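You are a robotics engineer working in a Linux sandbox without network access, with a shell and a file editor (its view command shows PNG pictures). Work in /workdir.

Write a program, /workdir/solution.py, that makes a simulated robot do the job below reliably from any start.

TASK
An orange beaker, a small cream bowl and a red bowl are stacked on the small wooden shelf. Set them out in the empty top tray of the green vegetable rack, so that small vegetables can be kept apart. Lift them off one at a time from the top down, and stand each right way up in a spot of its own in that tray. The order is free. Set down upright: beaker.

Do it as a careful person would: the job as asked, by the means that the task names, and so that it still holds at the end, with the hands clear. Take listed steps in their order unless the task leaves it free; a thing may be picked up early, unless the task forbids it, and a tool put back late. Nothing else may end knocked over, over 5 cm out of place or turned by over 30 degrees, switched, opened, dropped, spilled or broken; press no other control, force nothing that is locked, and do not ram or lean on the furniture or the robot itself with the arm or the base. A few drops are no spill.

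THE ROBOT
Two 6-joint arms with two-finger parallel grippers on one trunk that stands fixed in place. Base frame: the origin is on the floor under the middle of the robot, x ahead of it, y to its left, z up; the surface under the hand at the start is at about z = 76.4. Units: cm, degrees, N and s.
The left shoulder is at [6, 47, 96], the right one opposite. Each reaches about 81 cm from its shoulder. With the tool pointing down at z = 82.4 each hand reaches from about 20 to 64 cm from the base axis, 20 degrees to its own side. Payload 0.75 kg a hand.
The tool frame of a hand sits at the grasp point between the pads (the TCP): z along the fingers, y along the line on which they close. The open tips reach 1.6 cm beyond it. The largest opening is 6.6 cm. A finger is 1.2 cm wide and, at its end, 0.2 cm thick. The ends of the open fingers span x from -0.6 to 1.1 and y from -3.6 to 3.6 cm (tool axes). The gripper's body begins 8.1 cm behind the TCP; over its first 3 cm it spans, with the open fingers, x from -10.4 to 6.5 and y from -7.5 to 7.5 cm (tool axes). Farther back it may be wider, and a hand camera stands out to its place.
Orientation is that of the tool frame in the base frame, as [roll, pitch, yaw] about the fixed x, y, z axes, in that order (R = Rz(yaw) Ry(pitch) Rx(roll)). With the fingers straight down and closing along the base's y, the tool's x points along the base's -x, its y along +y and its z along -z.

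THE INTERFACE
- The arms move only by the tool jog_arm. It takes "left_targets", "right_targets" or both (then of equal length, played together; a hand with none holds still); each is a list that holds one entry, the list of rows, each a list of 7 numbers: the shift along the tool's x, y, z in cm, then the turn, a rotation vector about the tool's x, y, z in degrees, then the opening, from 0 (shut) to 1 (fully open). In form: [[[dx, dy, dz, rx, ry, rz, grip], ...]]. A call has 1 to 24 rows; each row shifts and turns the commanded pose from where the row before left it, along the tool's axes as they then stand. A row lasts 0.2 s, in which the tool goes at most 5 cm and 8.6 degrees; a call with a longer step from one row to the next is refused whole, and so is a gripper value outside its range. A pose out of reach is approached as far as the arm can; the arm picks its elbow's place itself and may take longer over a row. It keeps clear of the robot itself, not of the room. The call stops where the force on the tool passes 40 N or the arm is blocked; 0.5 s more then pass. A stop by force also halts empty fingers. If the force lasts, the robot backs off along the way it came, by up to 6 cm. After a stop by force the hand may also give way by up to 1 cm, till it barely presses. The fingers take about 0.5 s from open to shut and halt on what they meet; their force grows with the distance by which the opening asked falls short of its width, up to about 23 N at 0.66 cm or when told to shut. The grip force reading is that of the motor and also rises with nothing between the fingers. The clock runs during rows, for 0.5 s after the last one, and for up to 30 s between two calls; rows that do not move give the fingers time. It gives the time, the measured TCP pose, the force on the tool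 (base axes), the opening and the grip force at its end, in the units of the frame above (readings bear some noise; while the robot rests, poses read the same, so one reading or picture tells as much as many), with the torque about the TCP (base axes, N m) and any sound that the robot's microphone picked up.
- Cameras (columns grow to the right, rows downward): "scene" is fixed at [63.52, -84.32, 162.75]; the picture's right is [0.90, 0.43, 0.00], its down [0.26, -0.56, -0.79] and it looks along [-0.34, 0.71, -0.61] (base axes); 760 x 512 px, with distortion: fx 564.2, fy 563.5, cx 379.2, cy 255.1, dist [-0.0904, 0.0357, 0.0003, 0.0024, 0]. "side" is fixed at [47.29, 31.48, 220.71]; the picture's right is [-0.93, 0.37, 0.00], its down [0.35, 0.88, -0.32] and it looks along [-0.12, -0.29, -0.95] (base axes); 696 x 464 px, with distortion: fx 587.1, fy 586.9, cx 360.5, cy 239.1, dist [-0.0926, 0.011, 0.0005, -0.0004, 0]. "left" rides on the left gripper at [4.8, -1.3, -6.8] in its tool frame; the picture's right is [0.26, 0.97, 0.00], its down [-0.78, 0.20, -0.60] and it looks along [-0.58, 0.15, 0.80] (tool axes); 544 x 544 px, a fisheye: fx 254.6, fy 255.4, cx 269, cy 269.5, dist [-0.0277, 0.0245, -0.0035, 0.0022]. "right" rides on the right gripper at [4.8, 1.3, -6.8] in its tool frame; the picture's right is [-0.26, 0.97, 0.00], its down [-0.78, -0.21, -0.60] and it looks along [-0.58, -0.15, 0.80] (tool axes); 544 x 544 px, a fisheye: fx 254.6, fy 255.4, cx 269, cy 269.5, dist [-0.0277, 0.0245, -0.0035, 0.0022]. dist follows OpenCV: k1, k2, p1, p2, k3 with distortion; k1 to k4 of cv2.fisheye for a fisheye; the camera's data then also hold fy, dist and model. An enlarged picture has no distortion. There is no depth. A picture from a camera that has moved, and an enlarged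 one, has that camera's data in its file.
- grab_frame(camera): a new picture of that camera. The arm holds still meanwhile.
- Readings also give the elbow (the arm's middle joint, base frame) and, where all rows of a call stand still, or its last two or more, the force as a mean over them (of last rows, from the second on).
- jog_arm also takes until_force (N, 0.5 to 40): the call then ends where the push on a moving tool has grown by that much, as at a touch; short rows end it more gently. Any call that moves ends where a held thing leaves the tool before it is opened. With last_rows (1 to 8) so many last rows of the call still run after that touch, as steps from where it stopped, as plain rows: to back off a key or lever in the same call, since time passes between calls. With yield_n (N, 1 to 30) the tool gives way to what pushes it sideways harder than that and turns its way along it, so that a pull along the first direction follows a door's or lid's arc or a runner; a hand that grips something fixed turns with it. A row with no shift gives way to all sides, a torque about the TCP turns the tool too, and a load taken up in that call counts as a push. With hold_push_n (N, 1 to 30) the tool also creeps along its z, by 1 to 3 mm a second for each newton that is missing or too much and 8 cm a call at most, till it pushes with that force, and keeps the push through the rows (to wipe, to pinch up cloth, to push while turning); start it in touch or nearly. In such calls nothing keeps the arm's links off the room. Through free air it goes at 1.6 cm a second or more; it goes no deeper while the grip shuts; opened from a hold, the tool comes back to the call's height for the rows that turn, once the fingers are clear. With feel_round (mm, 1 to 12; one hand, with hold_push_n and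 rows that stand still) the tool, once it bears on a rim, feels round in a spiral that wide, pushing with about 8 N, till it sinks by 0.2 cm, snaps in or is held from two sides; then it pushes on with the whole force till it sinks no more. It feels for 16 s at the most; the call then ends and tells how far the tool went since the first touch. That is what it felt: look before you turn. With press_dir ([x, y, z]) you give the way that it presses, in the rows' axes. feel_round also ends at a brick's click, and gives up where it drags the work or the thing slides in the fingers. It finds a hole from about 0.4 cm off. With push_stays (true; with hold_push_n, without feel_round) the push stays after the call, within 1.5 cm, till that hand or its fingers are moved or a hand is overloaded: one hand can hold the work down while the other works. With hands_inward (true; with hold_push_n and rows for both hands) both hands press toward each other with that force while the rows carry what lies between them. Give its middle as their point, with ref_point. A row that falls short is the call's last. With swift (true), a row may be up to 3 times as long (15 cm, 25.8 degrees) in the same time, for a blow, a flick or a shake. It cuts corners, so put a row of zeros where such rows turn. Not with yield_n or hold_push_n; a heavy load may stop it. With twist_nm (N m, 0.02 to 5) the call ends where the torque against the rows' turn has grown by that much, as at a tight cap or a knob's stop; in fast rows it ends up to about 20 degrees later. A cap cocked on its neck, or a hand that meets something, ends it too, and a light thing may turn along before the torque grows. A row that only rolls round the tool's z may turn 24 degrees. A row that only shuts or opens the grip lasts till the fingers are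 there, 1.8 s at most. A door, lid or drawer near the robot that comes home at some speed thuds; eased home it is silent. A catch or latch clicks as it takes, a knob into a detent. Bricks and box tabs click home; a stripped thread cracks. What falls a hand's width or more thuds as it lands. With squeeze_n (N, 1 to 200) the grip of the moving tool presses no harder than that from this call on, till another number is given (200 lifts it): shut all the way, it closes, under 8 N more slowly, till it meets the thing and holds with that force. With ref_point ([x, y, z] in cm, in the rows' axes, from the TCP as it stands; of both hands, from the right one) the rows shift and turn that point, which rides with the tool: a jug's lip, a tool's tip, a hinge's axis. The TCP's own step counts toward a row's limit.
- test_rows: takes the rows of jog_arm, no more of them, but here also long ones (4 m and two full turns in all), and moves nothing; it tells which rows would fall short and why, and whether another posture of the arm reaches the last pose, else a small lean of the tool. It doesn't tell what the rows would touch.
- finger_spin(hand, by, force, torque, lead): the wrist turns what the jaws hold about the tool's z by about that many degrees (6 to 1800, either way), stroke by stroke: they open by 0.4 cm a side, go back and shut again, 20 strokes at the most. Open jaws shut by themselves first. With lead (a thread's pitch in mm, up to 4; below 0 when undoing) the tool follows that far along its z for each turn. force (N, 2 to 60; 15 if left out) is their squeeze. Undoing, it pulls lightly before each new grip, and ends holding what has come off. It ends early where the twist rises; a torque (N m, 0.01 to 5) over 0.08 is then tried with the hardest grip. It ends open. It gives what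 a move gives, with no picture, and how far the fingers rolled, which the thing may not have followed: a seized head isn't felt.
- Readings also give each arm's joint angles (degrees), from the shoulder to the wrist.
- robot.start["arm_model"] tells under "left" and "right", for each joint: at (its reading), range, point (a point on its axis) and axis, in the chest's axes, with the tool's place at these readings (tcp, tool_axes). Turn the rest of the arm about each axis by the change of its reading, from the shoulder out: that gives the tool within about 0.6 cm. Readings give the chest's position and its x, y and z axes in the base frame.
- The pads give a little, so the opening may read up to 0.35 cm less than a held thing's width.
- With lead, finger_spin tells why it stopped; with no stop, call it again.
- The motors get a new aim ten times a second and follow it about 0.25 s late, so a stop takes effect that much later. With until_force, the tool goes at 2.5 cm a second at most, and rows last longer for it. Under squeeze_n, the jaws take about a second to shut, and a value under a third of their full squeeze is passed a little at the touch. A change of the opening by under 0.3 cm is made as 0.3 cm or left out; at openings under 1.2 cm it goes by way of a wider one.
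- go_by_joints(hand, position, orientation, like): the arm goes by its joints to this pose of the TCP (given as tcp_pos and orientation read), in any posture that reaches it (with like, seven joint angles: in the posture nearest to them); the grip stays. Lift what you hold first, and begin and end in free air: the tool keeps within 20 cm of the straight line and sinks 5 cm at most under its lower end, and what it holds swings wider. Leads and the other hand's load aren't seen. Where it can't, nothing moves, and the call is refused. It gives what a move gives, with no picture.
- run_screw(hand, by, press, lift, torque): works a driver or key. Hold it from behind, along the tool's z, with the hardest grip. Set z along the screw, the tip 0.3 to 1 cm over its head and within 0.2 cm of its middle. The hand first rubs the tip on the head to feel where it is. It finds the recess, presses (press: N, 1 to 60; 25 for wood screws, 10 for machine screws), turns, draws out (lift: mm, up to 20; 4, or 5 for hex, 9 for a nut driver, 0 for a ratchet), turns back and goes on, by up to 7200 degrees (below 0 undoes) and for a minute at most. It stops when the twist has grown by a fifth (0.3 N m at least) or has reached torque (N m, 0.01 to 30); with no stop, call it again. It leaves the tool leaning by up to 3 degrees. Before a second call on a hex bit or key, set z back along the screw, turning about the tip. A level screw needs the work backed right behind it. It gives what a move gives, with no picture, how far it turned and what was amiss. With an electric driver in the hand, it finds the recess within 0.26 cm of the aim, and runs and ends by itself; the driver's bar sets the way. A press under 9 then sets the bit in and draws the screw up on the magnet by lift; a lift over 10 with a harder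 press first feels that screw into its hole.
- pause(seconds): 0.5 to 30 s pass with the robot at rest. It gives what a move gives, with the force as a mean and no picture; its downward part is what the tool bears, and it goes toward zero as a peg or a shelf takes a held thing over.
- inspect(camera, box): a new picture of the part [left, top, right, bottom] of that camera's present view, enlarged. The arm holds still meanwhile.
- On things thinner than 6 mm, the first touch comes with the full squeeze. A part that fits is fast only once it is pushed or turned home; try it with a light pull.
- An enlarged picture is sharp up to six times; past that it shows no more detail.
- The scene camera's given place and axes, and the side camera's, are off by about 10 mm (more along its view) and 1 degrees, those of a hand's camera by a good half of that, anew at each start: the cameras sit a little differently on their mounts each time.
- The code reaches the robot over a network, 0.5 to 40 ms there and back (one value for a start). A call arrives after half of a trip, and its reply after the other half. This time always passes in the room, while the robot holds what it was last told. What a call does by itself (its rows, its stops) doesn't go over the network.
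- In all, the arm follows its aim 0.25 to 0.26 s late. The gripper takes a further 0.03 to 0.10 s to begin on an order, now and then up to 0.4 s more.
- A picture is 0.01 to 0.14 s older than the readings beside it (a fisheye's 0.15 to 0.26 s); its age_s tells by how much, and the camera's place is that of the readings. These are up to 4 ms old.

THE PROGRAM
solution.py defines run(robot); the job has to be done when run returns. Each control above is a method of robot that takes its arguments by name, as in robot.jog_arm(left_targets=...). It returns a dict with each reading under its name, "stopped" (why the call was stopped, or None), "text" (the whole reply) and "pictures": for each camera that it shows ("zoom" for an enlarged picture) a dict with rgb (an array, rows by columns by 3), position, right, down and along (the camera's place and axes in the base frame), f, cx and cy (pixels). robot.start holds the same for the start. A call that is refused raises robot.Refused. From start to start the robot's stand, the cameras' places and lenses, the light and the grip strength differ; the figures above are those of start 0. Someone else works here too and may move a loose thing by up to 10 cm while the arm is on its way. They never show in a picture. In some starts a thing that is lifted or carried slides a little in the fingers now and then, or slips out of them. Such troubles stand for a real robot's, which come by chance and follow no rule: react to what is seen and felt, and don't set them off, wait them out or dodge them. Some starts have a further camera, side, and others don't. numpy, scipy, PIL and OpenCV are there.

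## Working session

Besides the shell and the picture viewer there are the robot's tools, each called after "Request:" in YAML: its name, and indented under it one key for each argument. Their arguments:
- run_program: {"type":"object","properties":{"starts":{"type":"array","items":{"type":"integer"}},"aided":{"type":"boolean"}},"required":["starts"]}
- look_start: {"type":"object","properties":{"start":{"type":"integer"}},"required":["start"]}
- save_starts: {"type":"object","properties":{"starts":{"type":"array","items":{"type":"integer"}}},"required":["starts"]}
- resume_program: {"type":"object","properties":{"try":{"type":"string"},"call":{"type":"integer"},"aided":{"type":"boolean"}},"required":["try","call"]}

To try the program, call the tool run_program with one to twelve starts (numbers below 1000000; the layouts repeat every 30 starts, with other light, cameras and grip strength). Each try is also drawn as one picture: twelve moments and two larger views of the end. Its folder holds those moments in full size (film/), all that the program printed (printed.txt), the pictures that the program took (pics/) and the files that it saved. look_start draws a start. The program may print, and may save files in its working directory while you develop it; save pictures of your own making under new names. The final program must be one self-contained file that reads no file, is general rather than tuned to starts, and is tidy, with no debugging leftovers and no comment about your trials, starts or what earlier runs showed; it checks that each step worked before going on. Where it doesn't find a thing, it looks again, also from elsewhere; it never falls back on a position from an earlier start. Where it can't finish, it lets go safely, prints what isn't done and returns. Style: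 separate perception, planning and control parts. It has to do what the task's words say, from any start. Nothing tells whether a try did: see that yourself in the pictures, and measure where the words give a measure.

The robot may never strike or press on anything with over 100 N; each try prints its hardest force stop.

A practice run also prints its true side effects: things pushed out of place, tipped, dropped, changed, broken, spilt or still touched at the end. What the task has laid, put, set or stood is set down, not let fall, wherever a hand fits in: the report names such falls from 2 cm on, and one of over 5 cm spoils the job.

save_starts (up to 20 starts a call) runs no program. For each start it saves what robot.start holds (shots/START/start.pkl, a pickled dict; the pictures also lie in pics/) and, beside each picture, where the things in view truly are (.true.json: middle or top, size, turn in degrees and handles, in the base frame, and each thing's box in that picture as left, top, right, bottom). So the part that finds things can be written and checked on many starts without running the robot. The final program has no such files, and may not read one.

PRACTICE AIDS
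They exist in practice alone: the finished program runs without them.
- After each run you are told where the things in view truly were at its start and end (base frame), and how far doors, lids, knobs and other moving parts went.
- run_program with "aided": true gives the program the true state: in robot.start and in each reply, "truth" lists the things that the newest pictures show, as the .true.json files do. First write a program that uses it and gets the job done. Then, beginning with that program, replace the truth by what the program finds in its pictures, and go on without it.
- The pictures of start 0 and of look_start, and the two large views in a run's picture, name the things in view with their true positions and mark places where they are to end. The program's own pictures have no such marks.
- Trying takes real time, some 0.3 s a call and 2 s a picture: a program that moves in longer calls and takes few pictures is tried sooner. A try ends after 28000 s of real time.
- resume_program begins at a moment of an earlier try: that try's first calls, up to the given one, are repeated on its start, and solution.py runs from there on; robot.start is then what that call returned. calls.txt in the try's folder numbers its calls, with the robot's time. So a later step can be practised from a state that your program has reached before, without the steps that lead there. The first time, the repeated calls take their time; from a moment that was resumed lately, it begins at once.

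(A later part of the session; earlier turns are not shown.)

Request:
run_program:
  starts: [1000,1001,1002,1003,1004,1005,1006,1007,1008,1009,1010,1011]

```text
start 1000: the program ran to its end; ended at 206 s after 185 calls; force stops 0; side effects: none; picture: runs/033_start1000/film.png
truly, at the start (base frame, cm): beaker middle [39.0, 23.0, 92.9], turned -90.0 degrees; top vegetable tray top [42.0, -21.0, 76.4], turned -90.0 degrees; enamel bowl middle [39.0, 23.0, 90.0], turned -90.0 degrees; enamel bowl middle [39.0, 23.0, 89.5], turned -90.0 degrees; meter key enter middle [53.6, 32.5, 125.4], slid to -0.0 (shut 0.0, open 0.3); kitchen light switch middle [57.8, 20.0, 130.0], turned to 50.0 degrees (shut 0.0, open 50.0); rechargeable lantern middle [42.0, 46.0, 111.8], turned -90.0 degrees; meter key nine middle [53.6, 32.5, 129.1], slid to -0.0 (shut 0.0, open 0.3); meter key zero middle [53.6, 36.0, 125.4], slid to -0.0 (shut 0.0, open 0.3); green lantern button middle [50.1, 30.5, 89.5], slid to -0.0 (shut 0.0, open 0.3); rechargeable lantern middle [54.5, 30.5, 96.4], turned -90.0 degrees; meter key six middle [53.6, 32.5, 132.8], slid to -0.0 (shut 0.0, open 0.3); meter key eight middle [53.6, 36.0, 129.1], slid to -0.0 (shut 0.0, open 0.3); meter key clear middle [53.6, 39.5, 125.4], slid to -0.0 (shut 0.0, open 0.3); meter key five middle [53.6, 36.0, 132.8], slid to -0.0 (shut 0.0, open 0.3); meter key three middle [53.6, 32.5, 136.5], slid to -0.0 (shut 0.0, open 0.3)
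truly, at the end (base frame, cm): beaker middle [42.4, -40.2, 81.4], turned -141.0 degrees; top vegetable tray top [42.0, -21.0, 76.4], turned -90.0 degrees; enamel bowl middle [41.7, -25.4, 79.2], turned -126.0 degrees; enamel bowl middle [43.7, -6.7, 79.4], turned -132.0 degrees; rechargeable lantern middle [42.0, 46.0, 111.8], turned -90.0 degrees; meter key enter middle [53.6, 32.5, 125.4], slid to -0.0 (shut 0.0, open 0.3); meter key zero middle [53.6, 36.0, 125.4], slid to -0.0 (shut 0.0, open 0.3); meter key nine middle [53.6, 32.5, 129.1], slid to -0.0 (shut 0.0, open 0.3); meter key clear middle [53.6, 39.5, 125.4], slid to -0.0 (shut 0.0, open 0.3); meter key eight middle [53.6, 36.0, 129.1], slid to -0.0 (shut 0.0, open 0.3); meter key six middle [53.6, 32.5, 132.8], slid to -0.0 (shut 0.0, open 0.3); meter key seven middle [53.6, 39.5, 129.1], slid to -0.0 (shut 0.0, open 0.3); meter key five middle [53.6, 36.0, 132.8], slid to -0.0 (shut 0.0, open 0.3); meter key four middle [53.6, 39.5, 132.8], slid to -0.0 (shut 0.0, open 0.3); meter key three middle [53.6, 32.5, 136.5], slid to -0.0 (shut 0.0, open 0.3); green lantern button middle [50.1, 30.5, 89.5], slid to -0.0 (shut 0.0, open 0.3)
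truly, parts that move: meter key enter slides from 0 (shut) to 3 (open) mm: -0 at the start, -0 to -0 on the way, -0 at the end; kitchen light switch turns from 0 (shut) to 50 (open) degrees: 50 at the start, 50 to 50 on the way, 50 at the end; meter key nine slides from 0 (shut) to 3 (open) mm: -0 at the start, -0 to -0 on the way, -0 at the end; meter key zero slides from 0 (shut) to 3 (open) mm: -0 at the start, -0 to -0 on the way, -0 at the end; green lantern button slides from 0 (shut) to 3 (open) mm: -0 at the start, -0 to -0 on the way, -0 at the end; meter key six slides from 0 (shut) to 3 (open) mm: -0 at the start, -0 to -0 on the way, -0 at the end; meter key eight slides from 0 (shut) to 3 (open) mm: -0 at the start, -0 to -0 on the way, -0 at the end; meter key clear slides from 0 (shut) to 3 (open) mm: -0 at the start, -0 to -0 on the way, -0 at the end
Done.

start 1001: the program ran to its end; ended at 236 s after 210 calls; force stops 0; side effects: none; picture: runs/033_start1001/film.png
truly, at the start (base frame, cm): beaker middle [39.0, 18.0, 92.9], turned -90.0 degrees; top vegetable tray top [42.0, -26.0, 76.4], turned -90.0 degrees; enamel bowl middle [39.0, 18.0, 90.0], turned -90.0 degrees; enamel bowl middle [39.0, 18.0, 89.5], turned -90.0 degrees; kitchen light switch middle [57.8, 15.0, 130.0], turned to 50.0 degrees (shut 0.0, open 50.0); meter key enter middle [53.6, 27.5, 125.4], slid to -0.0 (shut 0.0, open 0.3); meter key nine middle [53.6, 27.5, 129.1], slid to -0.0 (shut 0.0, open 0.3); orange lantern button middle [37.6, 41.0, 104.9], slid to -0.0 (shut 0.0, open 0.3); green lantern button middle [50.1, 25.5, 89.5], slid to -0.0 (shut 0.0, open 0.3); rechargeable lantern middle [42.0, 41.0, 111.8], turned -90.0 degrees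; rechargeable lantern middle [54.5, 25.5, 96.4], turned -90.0 degrees; meter key six middle [53.6, 27.5, 132.8], slid to -0.0 (shut 0.0, open 0.3); meter key three middle [53.6, 27.5, 136.5], slid to -0.0 (shut 0.0, open 0.3); galley light switch middle [57.8, 15.0, 142.0], turned to 50.0 degrees (shut 0.0, open 50.0)
truly, at the end (base frame, cm): beaker middle [45.0, -46.0, 81.4], turned -117.0 degrees; top vegetable tray top [42.0, -26.0, 76.4], turned -90.0 degrees; enamel bowl middle [44.1, -28.7, 79.2], turned 164.0 degrees; enamel bowl middle [44.1, -13.0, 79.4], turned -164.0 degrees; orange lantern button middle [37.6, 41.0, 104.9], slid to -0.0 (shut 0.0, open 0.3); rechargeable lantern middle [42.0, 41.0, 111.8], turned -90.0 degrees; meter key enter middle [53.6, 27.5, 125.4], slid to -0.0 (shut 0.0, open 0.3); meter key nine middle [53.6, 27.5, 129.1], slid to -0.0 (shut 0.0, open 0.3); meter key six middle [53.6, 27.5, 132.8], slid to -0.0 (shut 0.0, open 0.3); meter key three middle [53.6, 27.5, 136.5], slid to -0.0 (shut 0.0, open 0.3); green lantern button middle [50.1, 25.5, 89.5], slid to -0.0 (shut 0.0, open 0.3); rechargeable lantern middle [54.5, 25.5, 96.4], turned -90.0 degrees
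truly, parts that move: kitchen light switch turns from 0 (shut) to 50 (open) degrees: 50 at the start, 50 to 50 on the way, 50 at the end; meter key enter slides from 0 (shut) to 3 (open) mm: -0 at the start, -0 to -0 on the way, -0 at the end; meter key nine slides from 0 (shut) to 3 (open) mm: -0 at the start, -0 to -0 on the way, -0 at the end; orange lantern button slides from 0 (shut) to 3 (open) mm: -0 at the start, -0 to -0 on the way, -0 at the end; green lantern button slides from 0 (shut) to 3 (open) mm: -0 at the start, -0 to -0 on the way, -0 at the end; meter key six slides from 0 (shut) to 3 (open) mm: -0 at the start, -0 to -0 on the way, -0 at the end; meter key three slides from 0 (shut) to 3 (open) mm: -0 at the start, -0 to -0 on the way, -0 at the end; galley light switch turns from 0 (shut) to 50 (open) degrees: 50 at the start, 50 to 50 on the way, 50 at the end
Done.

start 1002: the program ran to its end; ended at 188 s after 141 calls; force stops 0; side effects: lantern tipped; lantern was pushed out of place; picture: runs/033_start1002/film.png
truly, at the start (base frame, cm): beaker middle [39.0, 13.0, 92.9], turned -90.0 degrees; top vegetable tray top [42.0, -31.0, 76.4], turned -90.0 degrees; enamel bowl middle [39.0, 13.0, 90.0], turned -90.0 degrees; enamel bowl middle [39.0, 13.0, 89.5], turned -90.0 degrees; rechargeable lantern middle [42.0, 36.0, 111.8], turned -90.0 degrees; orange lantern button middle [37.6, 36.0, 104.9], slid to -0.0 (shut 0.0, open 0.3); battery charge switch middle [31.8, 51.0, 93.0], turned to -0.0 degrees (shut 0.0, open 50.0); backup power switch middle [31.8, 57.0, 93.0], turned to -0.0 degrees (shut 0.0, open 50.0); meter key clear middle [53.6, 29.5, 125.4], slid to -0.0 (shut 0.0, open 0.3); geyser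 thermostat middle [53.9, 70.0, 108.5], turned to 70.0 degrees (shut 0.0, open 140.0); meter key seven middle [53.6, 29.5, 129.1], slid to -0.0 (shut 0.0, open 0.3); meter key zero middle [53.6, 26.0, 125.4], slid to -0.0 (shut 0.0, open 0.3); laundry breaker middle [51.2, 52.2, 139.5], turned to 50.0 degrees (shut 0.0, open 50.0); meter key eight middle [53.6, 26.0, 129.1], slid to -0.0 (shut 0.0, open 0.3); meter key four middle [53.6, 29.5, 132.8], slid to -0.0 (shut 0.0, open 0.3); meter key enter middle [53.6, 22.5, 125.4], slid to -0.0 (shut 0.0, open 0.3)
truly, at the end (base frame, cm): beaker middle [41.7, -51.4, 81.4], turned 123.0 degrees; top vegetable tray top [42.0, -31.0, 76.4], turned -90.0 degrees; enamel bowl middle [42.5, -35.3, 79.2], turned 129.0 degrees; enamel bowl middle [41.6, -16.5, 79.4], turned -93.0 degrees; orange lantern button middle [41.7, 20.1, 88.2], slid to -0.0 (shut 0.0, open 0.3); meter key zero middle [53.6, 26.0, 125.4], slid to -0.0 (shut 0.0, open 0.3); meter key clear middle [53.6, 29.5, 125.4], slid to -0.0 (shut 0.0, open 0.3); meter key enter middle [53.6, 22.5, 125.4], slid to -0.0 (shut 0.0, open 0.3); meter key eight middle [53.6, 26.0, 129.1], slid to -0.0 (shut 0.0, open 0.3); meter key seven middle [53.6, 29.5, 129.1], slid to -0.0 (shut 0.0, open 0.3); meter key nine middle [53.6, 22.5, 129.1], slid to -0.0 (shut 0.0, open 0.3); rechargeable lantern middle [48.8, 16.7, 90.6], turned 35.0 degrees; meter key five middle [53.6, 26.0, 132.8], slid to -0.0 (shut 0.0, open 0.3); meter key four middle [53.6, 29.5, 132.8], slid to -0.0 (shut 0.0, open 0.3); meter key six middle [53.6, 22.5, 132.8], slid to -0.0 (shut 0.0, open 0.3); meter key two middle [53.6, 26.0, 136.5], slid to -0.0 (shut 0.0, open 0.3)
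truly, parts that move: orange lantern button slides from 0 (shut) to 3 (open) mm: -0 at the start, -0 to -0 on the way, -0 at the end; battery charge switch turns from 0 (shut) to 50 (open) degrees: -0 at the start, -0 to -0 on the way, -0 at the end; backup power switch turns from 0 (shut) to 50 (open) degrees: -0 at the start, -0 to -0 on the way, -0 at the end; meter key clear slides from 0 (shut) to 3 (open) mm: -0 at the start, -0 to -0 on the way, -0 at the end; geyser thermostat turns from 0 (shut) to 140 (open) degrees: 70 at the start, 70 to 70 on the way, 70 at the end; meter key seven slides from 0 (shut) to 3 (open) mm: -0 at the start, -0 to -0 on the way, -0 at the end; meter key zero slides from 0 (shut) to 3 (open) mm: -0 at the start, -0 to -0 on the way, -0 at the end; laundry breaker turns from 0 (shut) to 50 (open) degrees: 50 at the start, 50 to 50 on the way, 50 at the end
Trouble: no hand can bring the beaker to a free spot
Done.

start 1003: the program ran to its end; ended at 220 s after 200 calls; force stops 0; side effects: none; picture: runs/033_start1003/film.png
truly, at the start (base frame, cm): beaker middle [39.0, 23.0, 92.9], turned -90.0 degrees; top vegetable tray top [42.0, -21.0, 76.4], turned -90.0 degrees; enamel bowl middle [39.0, 23.0, 90.0], turned -90.0 degrees; enamel bowl middle [39.0, 23.0, 89.5], turned -90.0 degrees; kitchen light switch middle [57.8, 20.0, 130.0], turned to 50.0 degrees (shut 0.0, open 50.0); meter key enter middle [53.6, 32.5, 125.4], slid to -0.0 (shut 0.0, open 0.3); orange lantern button middle [37.6, 46.0, 104.9], slid to -0.0 (shut 0.0, open 0.3); meter key nine middle [53.6, 32.5, 129.1], slid to -0.0 (shut 0.0, open 0.3); green lantern button middle [50.1, 30.5, 89.5], slid to -0.0 (shut 0.0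, open 0.3); rechargeable lantern middle [42.0, 46.0, 111.8], turned -90.0 degrees; meter key zero middle [53.6, 36.0, 125.4], slid to -0.0 (shut 0.0, open 0.3); rechargeable lantern middle [54.5, 30.5, 96.4], turned -90.0 degrees; meter key six middle [53.6, 32.5, 132.8], slid to -0.0 (shut 0.0, open 0.3); meter key eight middle [53.6, 36.0, 129.1], slid to -0.0 (shut 0.0, open 0.3); meter key clear middle [53.6, 39.5, 125.4], slid to -0.0 (shut 0.0, open 0.3); meter key three middle [53.6, 32.5, 136.5], slid to -0.0 (shut 0.0, open 0.3)
truly, at the end (base frame, cm): beaker middle [42.1, -40.6, 81.4], turned -94.0 degrees; top vegetable tray top [42.0, -21.0, 76.4], turned -90.0 degrees; enamel bowl middle [42.7, -24.8, 79.2], turned -123.0 degrees; enamel bowl middle [43.5, -7.0, 79.4], turned -132.0 degrees; orange lantern button middle [37.6, 46.0, 104.9], slid to -0.0 (shut 0.0, open 0.3); rechargeable lantern middle [42.0, 46.0, 111.8], turned -90.0 degrees; meter key enter middle [53.6, 32.5, 125.4], slid to -0.0 (shut 0.0, open 0.3); meter key zero middle [53.6, 36.0, 125.4], slid to -0.0 (shut 0.0, open 0.3); meter key nine middle [53.6, 32.5, 129.1], slid to -0.0 (shut 0.0, open 0.3); meter key clear middle [53.6, 39.5, 125.4], slid to -0.0 (shut 0.0, open 0.3); meter key eight middle [53.6, 36.0, 129.1], slid to -0.0 (shut 0.0, open 0.3); meter key six middle [53.6, 32.5, 132.8], slid to -0.0 (shut 0.0, open 0.3); meter key seven middle [53.6, 39.5, 129.1], slid to -0.0 (shut 0.0, open 0.3); meter key five middle [53.6, 36.0, 132.8], slid to -0.0 (shut 0.0, open 0.3); meter key four middle [53.6, 39.5, 132.8], slid to -0.0 (shut 0.0, open 0.3); meter key three middle [53.6, 32.5, 136.5], slid to -0.0 (shut 0.0, open 0.3)
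truly, parts that move: kitchen light switch turns from 0 (shut) to 50 (open) degrees: 50 at the start, 50 to 50 on the way, 50 at the end; meter key enter slides from 0 (shut) to 3 (open) mm: -0 at the start, -0 to -0 on the way, -0 at the end; orange lantern button slides from 0 (shut) to 3 (open) mm: -0 at the start, -0 to -0 on the way, -0 at the end; meter key nine slides from 0 (shut) to 3 (open) mm: -0 at the start, -0 to -0 on the way, -0 at the end; green lantern button slides from 0 (shut) to 3 (open) mm: -0 at the start, -0 to -0 on the way, -0 at the end; meter key zero slides from 0 (shut) to 3 (open) mm: -0 at the start, -0 to -0 on the way, -0 at the end; meter key six slides from 0 (shut) to 3 (open) mm: -0 at the start, -0 to -0 on the way, -0 at the end; meter key eight slides from 0 (shut) to 3 (open) mm: -0 at the start, -0 to -0 on the way, -0 at the end
Done.

start 1004: the program ran to its end; ended at 227 s after 209 calls; force stops 0; side effects: none; picture: runs/033_start1004/film.png
truly, at the start (base frame, cm): beaker middle [39.0, 18.0, 92.9], turned -90.0 degrees; top vegetable tray top [42.0, -26.0, 76.4], turned -90.0 degrees; enamel bowl middle [39.0, 18.0, 90.0], turned -90.0 degrees; enamel bowl middle [39.0, 18.0, 89.5], turned -90.0 degrees; orange lantern button middle [37.6, 41.0, 104.9], slid to -0.0 (shut 0.0, open 0.3); meter key enter middle [53.6, 27.5, 125.4], slid to -0.0 (shut 0.0, open 0.3); rechargeable lantern middle [42.0, 41.0, 111.8], turned -90.0 degrees; kitchen light switch middle [57.8, 15.0, 130.0], turned to 50.0 degrees (shut 0.0, open 50.0); meter key nine middle [53.6, 27.5, 129.1], slid to -0.0 (shut 0.0, open 0.3); green lantern button middle [50.1, 25.5, 89.5], slid to -0.0 (shut 0.0,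 open 0.3); rechargeable lantern middle [54.5, 25.5, 96.4], turned -90.0 degrees; meter key six middle [53.6, 27.5, 132.8], slid to -0.0 (shut 0.0, open 0.3); meter key three middle [53.6, 27.5, 136.5], slid to -0.0 (shut 0.0, open 0.3); galley light switch middle [57.8, 15.0, 142.0], turned to 50.0 degrees (shut 0.0, open 50.0)
truly, at the end (base frame, cm): beaker middle [43.7, -45.6, 81.4], turned 172.0 degrees; top vegetable tray top [42.0, -26.0, 76.4], turned -90.0 degrees; enamel bowl middle [42.7, -29.8, 79.2], turned 174.0 degrees; enamel bowl middle [44.4, -12.8, 79.4], turned 168.0 degrees; orange lantern button middle [37.6, 41.0, 104.9], slid to -0.0 (shut 0.0, open 0.3); rechargeable lantern middle [42.0, 41.0, 111.8], turned -90.0 degrees; meter key enter middle [53.6, 27.5, 125.4], slid to -0.0 (shut 0.0, open 0.3); meter key nine middle [53.6, 27.5, 129.1], slid to -0.0 (shut 0.0, open 0.3); meter key six middle [53.6, 27.5, 132.8], slid to -0.0 (shut 0.0, open 0.3); meter key three middle [53.6, 27.5, 136.5], slid to -0.0 (shut 0.0, open 0.3); rechargeable lantern middle [54.5, 25.5, 96.4], turned -90.0 degrees
truly, parts that move: orange lantern button slides from 0 (shut) to 3 (open) mm: -0 at the start, -0 to -0 on the way, -0 at the end; meter key enter slides from 0 (shut) to 3 (open) mm: -0 at the start, -0 to -0 on the way, -0 at the end; kitchen light switch turns from 0 (shut) to 50 (open) degrees: 50 at the start, 50 to 50 on the way, 50 at the end; meter key nine slides from 0 (shut) to 3 (open) mm: -0 at the start, -0 to -0 on the way, -0 at the end; green lantern button slides from 0 (shut) to 3 (open) mm: -0 at the start, -0 to -0 on the way, -0 at the end; meter key six slides from 0 (shut) to 3 (open) mm: -0 at the start, -0 to -0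 on the way, -0 at the end; meter key three slides from 0 (shut) to 3 (open) mm: -0 at the start, -0 to -0 on the way, -0 at the end; galley light switch turns from 0 (shut) to 50 (open) degrees: 50 at the start, 50 to 50 on the way, 50 at the end
Done.

start 1005: the program ran to its end; ended at 194 s after 161 calls; force stops 0; side effects: none; picture: runs/033_start1005/film.png
truly, at the start (base frame, cm): beaker middle [39.0, 13.0, 92.9], turned -90.0 degrees; top vegetable tray top [42.0, -31.0, 76.4], turned -90.0 degrees; enamel bowl middle [39.0, 13.0, 90.0], turned -90.0 degrees; enamel bowl middle [39.0, 13.0, 89.5], turned -90.0 degrees; meter key enter middle [53.6, 22.5, 125.4], slid to -0.0 (shut 0.0, open 0.3); orange lantern button middle [37.6, 36.0, 104.9], slid to -0.0 (shut 0.0, open 0.3); rechargeable lantern middle [42.0, 36.0, 111.8], turned -90.0 degrees; kitchen light switch middle [57.8, 10.0, 130.0], turned to 50.0 degrees (shut 0.0, open 50.0); meter key nine middle [53.6, 22.5, 129.1], slid to -0.0 (shut 0.0, open 0.3); meter key zero middle [53.6, 26.0, 125.4], slid to -0.0 (shut 0.0, open 0.3); green lantern button middle [50.1, 20.5, 89.5], slid to -0.0 (shut 0.0, open 0.3); rechargeable lantern middle [54.5, 20.5, 96.4], turned -90.0 degrees; meter key eight middle [53.6, 26.0, 129.1], slid to -0.0 (shut 0.0, open 0.3); meter key six middle [53.6, 22.5, 132.8], slid to -0.0 (shut 0.0, open 0.3); meter key clear middle [53.6, 29.5, 125.4], slid to -0.0 (shut 0.0, open 0.3); meter key five middle [53.6, 26.0, 132.8], slid to -0.0 (shut 0.0, open 0.3)
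truly, at the end (base frame, cm): beaker middle [42.1, -50.8, 81.4], turned 170.0 degrees; top vegetable tray top [42.0, -31.0, 76.4], turned -90.0 degrees; enamel bowl middle [42.4, -35.2, 79.2], turned 145.0 degrees; enamel bowl middle [42.7, -16.0, 79.4], turned -114.0 degrees; orange lantern button middle [37.6, 36.0, 104.9], slid to -0.0 (shut 0.0, open 0.3); rechargeable lantern middle [42.0, 36.0, 111.8], turned -90.0 degrees; battery charge switch middle [31.8, 51.0, 93.0], turned to -0.0 degrees (shut 0.0, open 50.0); meter key zero middle [53.6, 26.0, 125.4], slid to -0.0 (shut 0.0, open 0.3); meter key clear middle [53.6, 29.5, 125.4], slid to -0.0 (shut 0.0, open 0.3); meter key enter middle [53.6, 22.5, 125.4], slid to -0.0 (shut 0.0, open 0.3); meter key eight middle [53.6, 26.0, 129.1], slid to -0.0 (shut 0.0, open 0.3); meter key seven middle [53.6, 29.5, 129.1], slid to -0.0 (shut 0.0, open 0.3); meter key nine middle [53.6, 22.5, 129.1], slid to -0.0 (shut 0.0, open 0.3); backup power switch middle [31.8, 57.0, 93.0], turned to -0.0 degrees (shut 0.0, open 50.0); meter key five middle [53.6, 26.0, 132.8], slid to -0.0 (shut 0.0, open 0.3); meter key four middle [53.6, 29.5, 132.8], slid to -0.0 (shut 0.0, open 0.3)
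truly, parts that move: meter key enter slides from 0 (shut) to 3 (open) mm: -0 at the start, -0 to -0 on the way, -0 at the end; orange lantern button slides from 0 (shut) to 3 (open) mm: -0 at the start, -0 to -0 on the way, -0 at the end; kitchen light switch turns from 0 (shut) to 50 (open) degrees: 50 at the start, 50 to 50 on the way, 50 at the end; meter key nine slides from 0 (shut) to 3 (open) mm: -0 at the start, -0 to -0 on the way, -0 at the end; meter key zero slides from 0 (shut) to 3 (open) mm: -0 at the start, -0 to -0 on the way, -0 at the end; green lantern button slides from 0 (shut) to 3 (open) mm: -0 at the start, -0 to -0 on the way, -0 at the end; meter key eight slides from 0 (shut) to 3 (open) mm: -0 at the start, -0 to -0 on the way, -0 at the end; meter key six slides from 0 (shut) to 3 (open) mm: -0 at the start, -0 to -0 on the way, -0 at the end
Done.

start 1006: the program ran to its end; ended at 229 s after 213 calls; force stops 0; side effects: none; picture: runs/033_start1006/film.png
truly, at the start (base frame, cm): beaker middle [39.0, 23.0, 92.9], turned -90.0 degrees; top vegetable tray top [42.0, -21.0, 76.4], turned -90.0 degrees; enamel bowl middle [39.0, 23.0, 90.0], turned -90.0 degrees; enamel bowl middle [39.0, 23.0, 89.5], turned -90.0 degrees; meter key enter middle [53.6, 32.5, 125.4], slid to -0.0 (shut 0.0, open 0.3); orange lantern button middle [37.6, 46.0, 104.9], slid to -0.0 (shut 0.0, open 0.3); rechargeable lantern middle [42.0, 46.0, 111.8], turned -90.0 degrees; kitchen light switch middle [57.8, 20.0, 130.0], turned to 50.0 degrees (shut 0.0, open 50.0); meter key nine middle [53.6, 32.5, 129.1], slid to -0.0 (shut 0.0, open 0.3); green lantern button middle [50.1, 30.5, 89.5], slid to -0.0 (shut 0.0,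 open 0.3); meter key six middle [53.6, 32.5, 132.8], slid to -0.0 (shut 0.0, open 0.3); rechargeable lantern middle [54.5, 30.5, 96.4], turned -90.0 degrees; meter key three middle [53.6, 32.5, 136.5], slid to -0.0 (shut 0.0, open 0.3); galley light switch middle [57.8, 20.0, 142.0], turned to 50.0 degrees (shut 0.0, open 50.0)
truly, at the end (base frame, cm): beaker middle [44.4, -40.5, 81.4], turned -138.0 degrees; top vegetable tray top [42.0, -21.0, 76.4], turned -90.0 degrees; enamel bowl middle [44.0, -24.8, 79.2], turned -132.0 degrees; enamel bowl middle [43.9, -6.7, 79.4], turned -134.0 degrees; rechargeable lantern middle [42.0, 46.0, 111.8], turned -90.0 degrees; meter key enter middle [53.6, 32.5, 125.4], slid to -0.0 (shut 0.0, open 0.3); meter key nine middle [53.6, 32.5, 129.1], slid to -0.0 (shut 0.0, open 0.3); meter key six middle [53.6, 32.5, 132.8], slid to -0.0 (shut 0.0, open 0.3); meter key three middle [53.6, 32.5, 136.5], slid to -0.0 (shut 0.0, open 0.3); kitchen light switch middle [57.8, 20.0, 130.0], turned to 50.0 degrees (shut 0.0, open 50.0); rechargeable lantern middle [54.5, 30.5, 96.4], turned -90.0 degrees
truly, parts that move: meter key enter slides from 0 (shut) to 3 (open) mm: -0 at the start, -0 to -0 on the way, -0 at the end; orange lantern button slides from 0 (shut) to 3 (open) mm: -0 at the start, -0 to -0 on the way, -0 at the end; kitchen light switch turns from 0 (shut) to 50 (open) degrees: 50 at the start, 50 to 50 on the way, 50 at the end; meter key nine slides from 0 (shut) to 3 (open) mm: -0 at the start, -0 to -0 on the way, -0 at the end; green lantern button slides from 0 (shut) to 3 (open) mm: -0 at the start, -0 to -0 on the way, -0 at the end; meter key six slides from 0 (shut) to 3 (open) mm: -0 at the start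, -0 to -0 on the way, -0 at the end; meter key three slides from 0 (shut) to 3 (open) mm: -0 at the start, -0 to -0 on the way, -0 at the end; galley light switch turns from 0 (shut) to 50 (open) degrees: 50 at the start, 50 to 50 on the way, 50 at the end
Done.

start 1007: the program ran to its end; ended at 229 s after 194 calls; force stops 0; side effects: none; picture: runs/033_start1007/film.png
truly, at the start (base frame, cm): beaker middle [39.0, 18.0, 92.9], turned -90.0 degrees; top vegetable tray top [42.0, -26.0, 76.4], turned -90.0 degrees; enamel bowl middle [39.0, 18.0, 90.0], turned -90.0 degrees; enamel bowl middle [39.0, 18.0, 89.5], turned -90.0 degrees; meter key enter middle [53.6, 27.5, 125.4], slid to -0.0 (shut 0.0, open 0.3); orange lantern button middle [37.6, 41.0, 104.9], slid to -0.0 (shut 0.0, open 0.3); rechargeable lantern middle [42.0, 41.0, 111.8], turned -90.0 degrees; kitchen light switch middle [57.8, 15.0, 130.0], turned to 50.0 degrees (shut 0.0, open 50.0); meter key nine middle [53.6, 27.5, 129.1], slid to -0.0 (shut 0.0, open 0.3); meter key zero middle [53.6, 31.0, 125.4], slid to -0.0 (shut 0.0, open 0.3); green lantern button middle [50.1, 25.5, 89.5], slid to -0.0 (shut 0.0, open 0.3); rechargeable lantern middle [54.5, 25.5, 96.4], turned -90.0 degrees; meter key six middle [53.6, 27.5, 132.8], slid to -0.0 (shut 0.0, open 0.3); meter key eight middle [53.6, 31.0, 129.1], slid to -0.0 (shut 0.0, open 0.3); meter key clear middle [53.6, 34.5, 125.4], slid to -0.0 (shut 0.0, open 0.3); meter key five middle [53.6, 31.0, 132.8], slid to -0.0 (shut 0.0, open 0.3)
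truly, at the end (base frame, cm): beaker middle [42.9, -45.6, 81.4], turned -129.0 degrees; top vegetable tray top [42.0, -26.0, 76.4], turned -90.0 degrees; enamel bowl middle [41.6, -31.2, 79.2], turned 168.0 degrees; enamel bowl middle [45.3, -12.7, 79.4], turned 169.0 degrees; orange lantern button middle [37.6, 41.0, 104.9], slid to -0.0 (shut 0.0, open 0.3); rechargeable lantern middle [42.0, 41.0, 111.8], turned -90.0 degrees; meter key enter middle [53.6, 27.5, 125.4], slid to -0.0 (shut 0.0, open 0.3); meter key zero middle [53.6, 31.0, 125.4], slid to -0.0 (shut 0.0, open 0.3); meter key clear middle [53.6, 34.5, 125.4], slid to -0.0 (shut 0.0, open 0.3); meter key nine middle [53.6, 27.5, 129.1], slid to -0.0 (shut 0.0, open 0.3); meter key eight middle [53.6, 31.0, 129.1], slid to -0.0 (shut 0.0, open 0.3); meter key seven middle [53.6, 34.5, 129.1], slid to -0.0 (shut 0.0, open 0.3); meter key six middle [53.6, 27.5, 132.8], slid to -0.0 (shut 0.0, open 0.3); meter key five middle [53.6, 31.0, 132.8], slid to -0.0 (shut 0.0, open 0.3); meter key four middle [53.6, 34.5, 132.8], slid to -0.0 (shut 0.0, open 0.3); meter key three middle [53.6, 27.5, 136.5], slid to -0.0 (shut 0.0, open 0.3)
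truly, parts that move: meter key enter slides from 0 (shut) to 3 (open) mm: -0 at the start, -0 to -0 on the way, -0 at the end; orange lantern button slides from 0 (shut) to 3 (open) mm: -0 at the start, -0 to -0 on the way, -0 at the end; kitchen light switch turns from 0 (shut) to 50 (open) degrees: 50 at the start, 50 to 50 on the way, 50 at the end; meter key nine slides from 0 (shut) to 3 (open) mm: -0 at the start, -0 to -0 on the way, -0 at the end; meter key zero slides from 0 (shut) to 3 (open) mm: -0 at the start, -0 to -0 on the way, -0 at the end; green lantern button slides from 0 (shut) to 3 (open) mm: -0 at the start, -0 to -0 on the way, -0 at the end; meter key six slides from 0 (shut) to 3 (open) mm: -0 at the start, -0 to -0 on the way, -0 at the end; meter key eight slides from 0 (shut) to 3 (open) mm: -0 at the start, -0 to -0 on the way, -0 at the end
Done.

start 1008: the program ran to its end; ended at 193 s after 167 calls; force stops 0; side effects: none; picture: runs/033_start1008/film.png
truly, at the start (base frame, cm): beaker middle [39.0, 13.0, 92.9], turned -90.0 degrees; top vegetable tray top [42.0, -31.0, 76.4], turned -90.0 degrees; enamel bowl middle [39.0, 13.0, 90.0], turned -90.0 degrees; enamel bowl middle [39.0, 13.0, 89.5], turned -90.0 degrees; orange lantern button middle [37.6, 36.0, 104.9], slid to -0.0 (shut 0.0, open 0.3); meter key enter middle [53.6, 22.5, 125.4], slid to -0.0 (shut 0.0, open 0.3); rechargeable lantern middle [42.0, 36.0, 111.8], turned -90.0 degrees; meter key nine middle [53.6, 22.5, 129.1], slid to -0.0 (shut 0.0, open 0.3); kitchen light switch middle [57.8, 10.0, 130.0], turned to 50.0 degrees (shut 0.0, open 50.0); meter key zero middle [53.6, 26.0, 125.4], slid to -0.0 (shut 0.0, open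 0.3); green lantern button middle [50.1, 20.5, 89.5], slid to -0.0 (shut 0.0, open 0.3); rechargeable lantern middle [54.5, 20.5, 96.4], turned -90.0 degrees; meter key eight middle [53.6, 26.0, 129.1], slid to -0.0 (shut 0.0, open 0.3); meter key six middle [53.6, 22.5, 132.8], slid to -0.0 (shut 0.0, open 0.3); meter key clear middle [53.6, 29.5, 125.4], slid to -0.0 (shut 0.0, open 0.3); meter key five middle [53.6, 26.0, 132.8], slid to -0.0 (shut 0.0, open 0.3)
truly, at the end (base frame, cm): beaker middle [41.1, -50.8, 81.4], turned -173.0 degrees; top vegetable tray top [42.0, -31.0, 76.4], turned -90.0 degrees; enamel bowl middle [42.5, -35.3, 79.2], turned 134.0 degrees; enamel bowl middle [41.5, -15.8, 79.4], turned -112.0 degrees; orange lantern button middle [37.6, 36.0, 104.9], slid to -0.0 (shut 0.0, open 0.3); rechargeable lantern middle [42.0, 36.0, 111.8], turned -90.0 degrees; meter key zero middle [53.6, 26.0, 125.4], slid to -0.0 (shut 0.0, open 0.3); meter key clear middle [53.6, 29.5, 125.4], slid to -0.0 (shut 0.0, open 0.3); meter key enter middle [53.6, 22.5, 125.4], slid to -0.0 (shut 0.0, open 0.3); meter key eight middle [53.6, 26.0, 129.1], slid to -0.0 (shut 0.0, open 0.3); meter key seven middle [53.6, 29.5, 129.1], slid to -0.0 (shut 0.0, open 0.3); meter key nine middle [53.6, 22.5, 129.1], slid to -0.0 (shut 0.0, open 0.3); meter key five middle [53.6, 26.0, 132.8], slid to -0.0 (shut 0.0, open 0.3); meter key four middle [53.6, 29.5, 132.8], slid to -0.0 (shut 0.0, open 0.3); meter key six middle [53.6, 22.5, 132.8], slid to -0.0 (shut 0.0, open 0.3); meter key two middle [53.6, 26.0, 136.5], slid to -0.0 (shut 0.0, open 0.3)
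truly, parts that move: orange lantern button slides from 0 (shut) to 3 (open) mm: -0 at the start, -0 to -0 on the way, -0 at the end; meter key enter slides from 0 (shut) to 3 (open) mm: -0 at the start, -0 to -0 on the way, -0 at the end; meter key nine slides from 0 (shut) to 3 (open) mm: -0 at the start, -0 to -0 on the way, -0 at the end; kitchen light switch turns from 0 (shut) to 50 (open) degrees: 50 at the start, 50 to 50 on the way, 50 at the end; meter key zero slides from 0 (shut) to 3 (open) mm: -0 at the start, -0 to -0 on the way, -0 at the end; green lantern button slides from 0 (shut) to 3 (open) mm: -0 at the start, -0 to -0 on the way, -0 at the end; meter key eight slides from 0 (shut) to 3 (open) mm: -0 at the start, -0 to -0 on the way, -0 at the end; meter key six slides from 0 (shut) to 3 (open) mm: -0 at the start, -0 to -0 on the way, -0 at the end
Done.

start 1009: the program ran to its end; ended at 216 s after 204 calls; force stops 0; side effects: none; picture: runs/033_start1009/film.png
truly, at the start (base frame, cm): beaker middle [39.0, 23.0, 92.9], turned -90.0 degrees; top vegetable tray top [42.0, -21.0, 76.4], turned -90.0 degrees; enamel bowl middle [39.0, 23.0, 90.0], turned -90.0 degrees; enamel bowl middle [39.0, 23.0, 89.5], turned -90.0 degrees; meter key enter middle [53.6, 32.5, 125.4], slid to -0.0 (shut 0.0, open 0.3); orange lantern button middle [37.6, 46.0, 104.9], slid to -0.0 (shut 0.0, open 0.3); kitchen light switch middle [57.8, 20.0, 130.0], turned to 50.0 degrees (shut 0.0, open 50.0); rechargeable lantern middle [42.0, 46.0, 111.8], turned -90.0 degrees; meter key nine middle [53.6, 32.5, 129.1], slid to -0.0 (shut 0.0, open 0.3); meter key zero middle [53.6, 36.0, 125.4], slid to -0.0 (shut 0.0, open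 0.3); green lantern button middle [50.1, 30.5, 89.5], slid to -0.0 (shut 0.0, open 0.3); rechargeable lantern middle [54.5, 30.5, 96.4], turned -90.0 degrees; meter key six middle [53.6, 32.5, 132.8], slid to -0.0 (shut 0.0, open 0.3); meter key eight middle [53.6, 36.0, 129.1], slid to -0.0 (shut 0.0, open 0.3); meter key clear middle [53.6, 39.5, 125.4], slid to -0.0 (shut 0.0, open 0.3); meter key five middle [53.6, 36.0, 132.8], slid to -0.0 (shut 0.0, open 0.3)
truly, at the end (base frame, cm): beaker middle [43.3, -40.0, 81.4], turned -138.0 degrees; top vegetable tray top [42.0, -21.0, 76.4], turned -90.0 degrees; enamel bowl middle [42.8, -25.2, 79.2], turned 176.0 degrees; enamel bowl middle [43.3, -7.6, 79.4], turned -134.0 degrees; orange lantern button middle [37.6, 46.0, 104.9], slid to -0.0 (shut 0.0, open 0.3); rechargeable lantern middle [42.0, 46.0, 111.8], turned -90.0 degrees; meter key enter middle [53.6, 32.5, 125.4], slid to -0.0 (shut 0.0, open 0.3); meter key zero middle [53.6, 36.0, 125.4], slid to -0.0 (shut 0.0, open 0.3); meter key nine middle [53.6, 32.5, 129.1], slid to -0.0 (shut 0.0, open 0.3); meter key clear middle [53.6, 39.5, 125.4], slid to -0.0 (shut 0.0, open 0.3); meter key eight middle [53.6, 36.0, 129.1], slid to -0.0 (shut 0.0, open 0.3); meter key six middle [53.6, 32.5, 132.8], slid to -0.0 (shut 0.0, open 0.3); meter key seven middle [53.6, 39.5, 129.1], slid to -0.0 (shut 0.0, open 0.3); meter key five middle [53.6, 36.0, 132.8], slid to -0.0 (shut 0.0, open 0.3); meter key four middle [53.6, 39.5, 132.8], slid to -0.0 (shut 0.0, open 0.3); meter key three middle [53.6, 32.5, 136.5], slid to -0.0 (shut 0.0, open 0.3)
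truly, parts that move: meter key enter slides from 0 (shut) to 3 (open) mm: -0 at the start, -0 to -0 on the way, -0 at the end; orange lantern button slides from 0 (shut) to 3 (open) mm: -0 at the start, -0 to -0 on the way, -0 at the end; kitchen light switch turns from 0 (shut) to 50 (open) degrees: 50 at the start, 50 to 50 on the way, 50 at the end; meter key nine slides from 0 (shut) to 3 (open) mm: -0 at the start, -0 to -0 on the way, -0 at the end; meter key zero slides from 0 (shut) to 3 (open) mm: -0 at the start, -0 to -0 on the way, -0 at the end; green lantern button slides from 0 (shut) to 3 (open) mm: -0 at the start, -0 to -0 on the way, -0 at the end; meter key six slides from 0 (shut) to 3 (open) mm: -0 at the start, -0 to -0 on the way, -0 at the end; meter key eight slides from 0 (shut) to 3 (open) mm: -0 at the start, -0 to -0 on the way, -0 at the end
Done.

start 1010: the program ran to its end; ended at 222 s after 200 calls; force stops 0; side effects: none; picture: runs/033_start1010/film.png
truly, at the start (base frame, cm): beaker middle [39.0, 18.0, 92.9], turned -90.0 degrees; top vegetable tray top [42.0, -26.0, 76.4], turned -90.0 degrees; enamel bowl middle [39.0, 18.0, 90.0], turned -90.0 degrees; enamel bowl middle [39.0, 18.0, 89.5], turned -90.0 degrees; kitchen light switch middle [57.8, 15.0, 130.0], turned to 50.0 degrees (shut 0.0, open 50.0); meter key enter middle [53.6, 27.5, 125.4], slid to -0.0 (shut 0.0, open 0.3); meter key nine middle [53.6, 27.5, 129.1], slid to -0.0 (shut 0.0, open 0.3); orange lantern button middle [37.6, 41.0, 104.9], slid to -0.0 (shut 0.0, open 0.3); meter key zero middle [53.6, 31.0, 125.4], slid to -0.0 (shut 0.0, open 0.3); rechargeable lantern middle [42.0, 41.0, 111.8], turned -90.0 degrees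; green lantern button middle [50.1, 25.5, 89.5], slid to -0.0 (shut 0.0, open 0.3); rechargeable lantern middle [54.5, 25.5, 96.4], turned -90.0 degrees; meter key six middle [53.6, 27.5, 132.8], slid to -0.0 (shut 0.0, open 0.3); meter key three middle [53.6, 27.5, 136.5], slid to -0.0 (shut 0.0, open 0.3); galley light switch middle [57.8, 15.0, 142.0], turned to 50.0 degrees (shut 0.0, open 50.0)
truly, at the end (base frame, cm): beaker middle [42.9, -45.4, 81.4], turned 178.0 degrees; top vegetable tray top [42.0, -26.0, 76.4], turned -90.0 degrees; enamel bowl middle [41.8, -31.4, 79.2], turned 165.0 degrees; enamel bowl middle [43.0, -14.1, 79.4], turned 170.0 degrees; orange lantern button middle [37.6, 41.0, 104.9], slid to -0.0 (shut 0.0, open 0.3); rechargeable lantern middle [42.0, 41.0, 111.8], turned -90.0 degrees; meter key enter middle [53.6, 27.5, 125.4], slid to -0.0 (shut 0.0, open 0.3); meter key zero middle [53.6, 31.0, 125.4], slid to -0.0 (shut 0.0, open 0.3); meter key nine middle [53.6, 27.5, 129.1], slid to -0.0 (shut 0.0, open 0.3); meter key six middle [53.6, 27.5, 132.8], slid to -0.0 (shut 0.0, open 0.3); green lantern button middle [50.1, 25.5, 89.5], slid to -0.0 (shut 0.0, open 0.3); meter key three middle [53.6, 27.5, 136.5], slid to -0.0 (shut 0.0, open 0.3); rechargeable lantern middle [54.5, 25.5, 96.4], turned -90.0 degrees
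truly, parts that move: kitchen light switch turns from 0 (shut) to 50 (open) degrees: 50 at the start, 50 to 50 on the way, 50 at the end; meter key enter slides from 0 (shut) to 3 (open) mm: -0 at the start, -0 to -0 on the way, -0 at the end; meter key nine slides from 0 (shut) to 3 (open) mm: -0 at the start, -0 to -0 on the way, -0 at the end; orange lantern button slides from 0 (shut) to 3 (open) mm: -0 at the start, -0 to -0 on the way, -0 at the end; meter key zero slides from 0 (shut) to 3 (open) mm: -0 at the start, -0 to -0 on the way, -0 at the end; green lantern button slides from 0 (shut) to 3 (open) mm: -0 at the start, -0 to -0 on the way, -0 at the end; meter key six slides from 0 (shut) to 3 (open) mm: -0 at the start, -0 to -0 on the way, -0 at the end; meter key three slides from 0 (shut) to 3 (open) mm: -0 at the start, -0 to -0 on the way, -0 at the end
Done.

start 1011: the program ran to its end; ended at 216 s after 198 calls; force stops 0; side effects: none; picture: runs/033_start1011/film.png
truly, at the start (base frame, cm): beaker middle [39.0, 23.0, 92.9], turned -90.0 degrees; top vegetable tray top [42.0, -21.0, 76.4], turned -90.0 degrees; enamel bowl middle [39.0, 23.0, 90.0], turned -90.0 degrees; enamel bowl middle [39.0, 23.0, 89.5], turned -90.0 degrees; meter key enter middle [53.6, 32.5, 125.4], slid to -0.0 (shut 0.0, open 0.3); kitchen light switch middle [57.8, 20.0, 130.0], turned to 50.0 degrees (shut 0.0, open 50.0); rechargeable lantern middle [42.0, 46.0, 111.8], turned -90.0 degrees; meter key nine middle [53.6, 32.5, 129.1], slid to -0.0 (shut 0.0, open 0.3); meter key zero middle [53.6, 36.0, 125.4], slid to -0.0 (shut 0.0, open 0.3); green lantern button middle [50.1, 30.5, 89.5], slid to -0.0 (shut 0.0, open 0.3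); rechargeable lantern middle [54.5, 30.5, 96.4], turned -90.0 degrees; meter key six middle [53.6, 32.5, 132.8], slid to -0.0 (shut 0.0, open 0.3); meter key eight middle [53.6, 36.0, 129.1], slid to -0.0 (shut 0.0, open 0.3); meter key clear middle [53.6, 39.5, 125.4], slid to -0.0 (shut 0.0, open 0.3); meter key five middle [53.6, 36.0, 132.8], slid to -0.0 (shut 0.0, open 0.3); meter key three middle [53.6, 32.5, 136.5], slid to -0.0 (shut 0.0, open 0.3)
truly, at the end (base frame, cm): beaker middle [43.6, -40.3, 81.4], turned -163.0 degrees; top vegetable tray top [42.0, -21.0, 76.4], turned -90.0 degrees; enamel bowl middle [43.1, -23.9, 79.2], turned -133.0 degrees; enamel bowl middle [43.7, -6.7, 79.4], turned -134.0 degrees; rechargeable lantern middle [42.0, 46.0, 111.8], turned -90.0 degrees; meter key enter middle [53.6, 32.5, 125.4], slid to -0.0 (shut 0.0, open 0.3); meter key zero middle [53.6, 36.0, 125.4], slid to -0.0 (shut 0.0, open 0.3); meter key nine middle [53.6, 32.5, 129.1], slid to -0.0 (shut 0.0, open 0.3); meter key clear middle [53.6, 39.5, 125.4], slid to -0.0 (shut 0.0, open 0.3); meter key eight middle [53.6, 36.0, 129.1], slid to -0.0 (shut 0.0, open 0.3); meter key six middle [53.6, 32.5, 132.8], slid to -0.0 (shut 0.0, open 0.3); meter key seven middle [53.6, 39.5, 129.1], slid to -0.0 (shut 0.0, open 0.3); meter key five middle [53.6, 36.0, 132.8], slid to -0.0 (shut 0.0, open 0.3); meter key four middle [53.6, 39.5, 132.8], slid to -0.0 (shut 0.0, open 0.3); meter key three middle [53.6, 32.5, 136.5], slid to -0.0 (shut 0.0, open 0.3); meter key two middle [53.6, 36.0, 136.5], slid to -0.0 (shut 0.0, open 0.3)
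truly, parts that move: meter key enter slides from 0 (shut) to 3 (open) mm: -0 at the start, -0 to -0 on the way, -0 at the end; kitchen light switch turns from 0 (shut) to 50 (open) degrees: 50 at the start, 50 to 50 on the way, 50 at the end; meter key nine slides from 0 (shut) to 3 (open) mm: -0 at the start, -0 to -0 on the way, -0 at the end; meter key zero slides from 0 (shut) to 3 (open) mm: -0 at the start, -0 to -0 on the way, -0 at the end; green lantern button slides from 0 (shut) to 3 (open) mm: -0 at the start, -0 to -0 on the way, -0 at the end; meter key six slides from 0 (shut) to 3 (open) mm: -0 at the start, -0 to -0 on the way, -0 at the end; meter key eight slides from 0 (shut) to 3 (open) mm: -0 at the start, -0 to -0 on the way, -0 at the end; meter key clear slides from 0 (shut) to 3 (open) mm: -0 at the start, -0 to -0 on the way, -0 at the end
Done.
```

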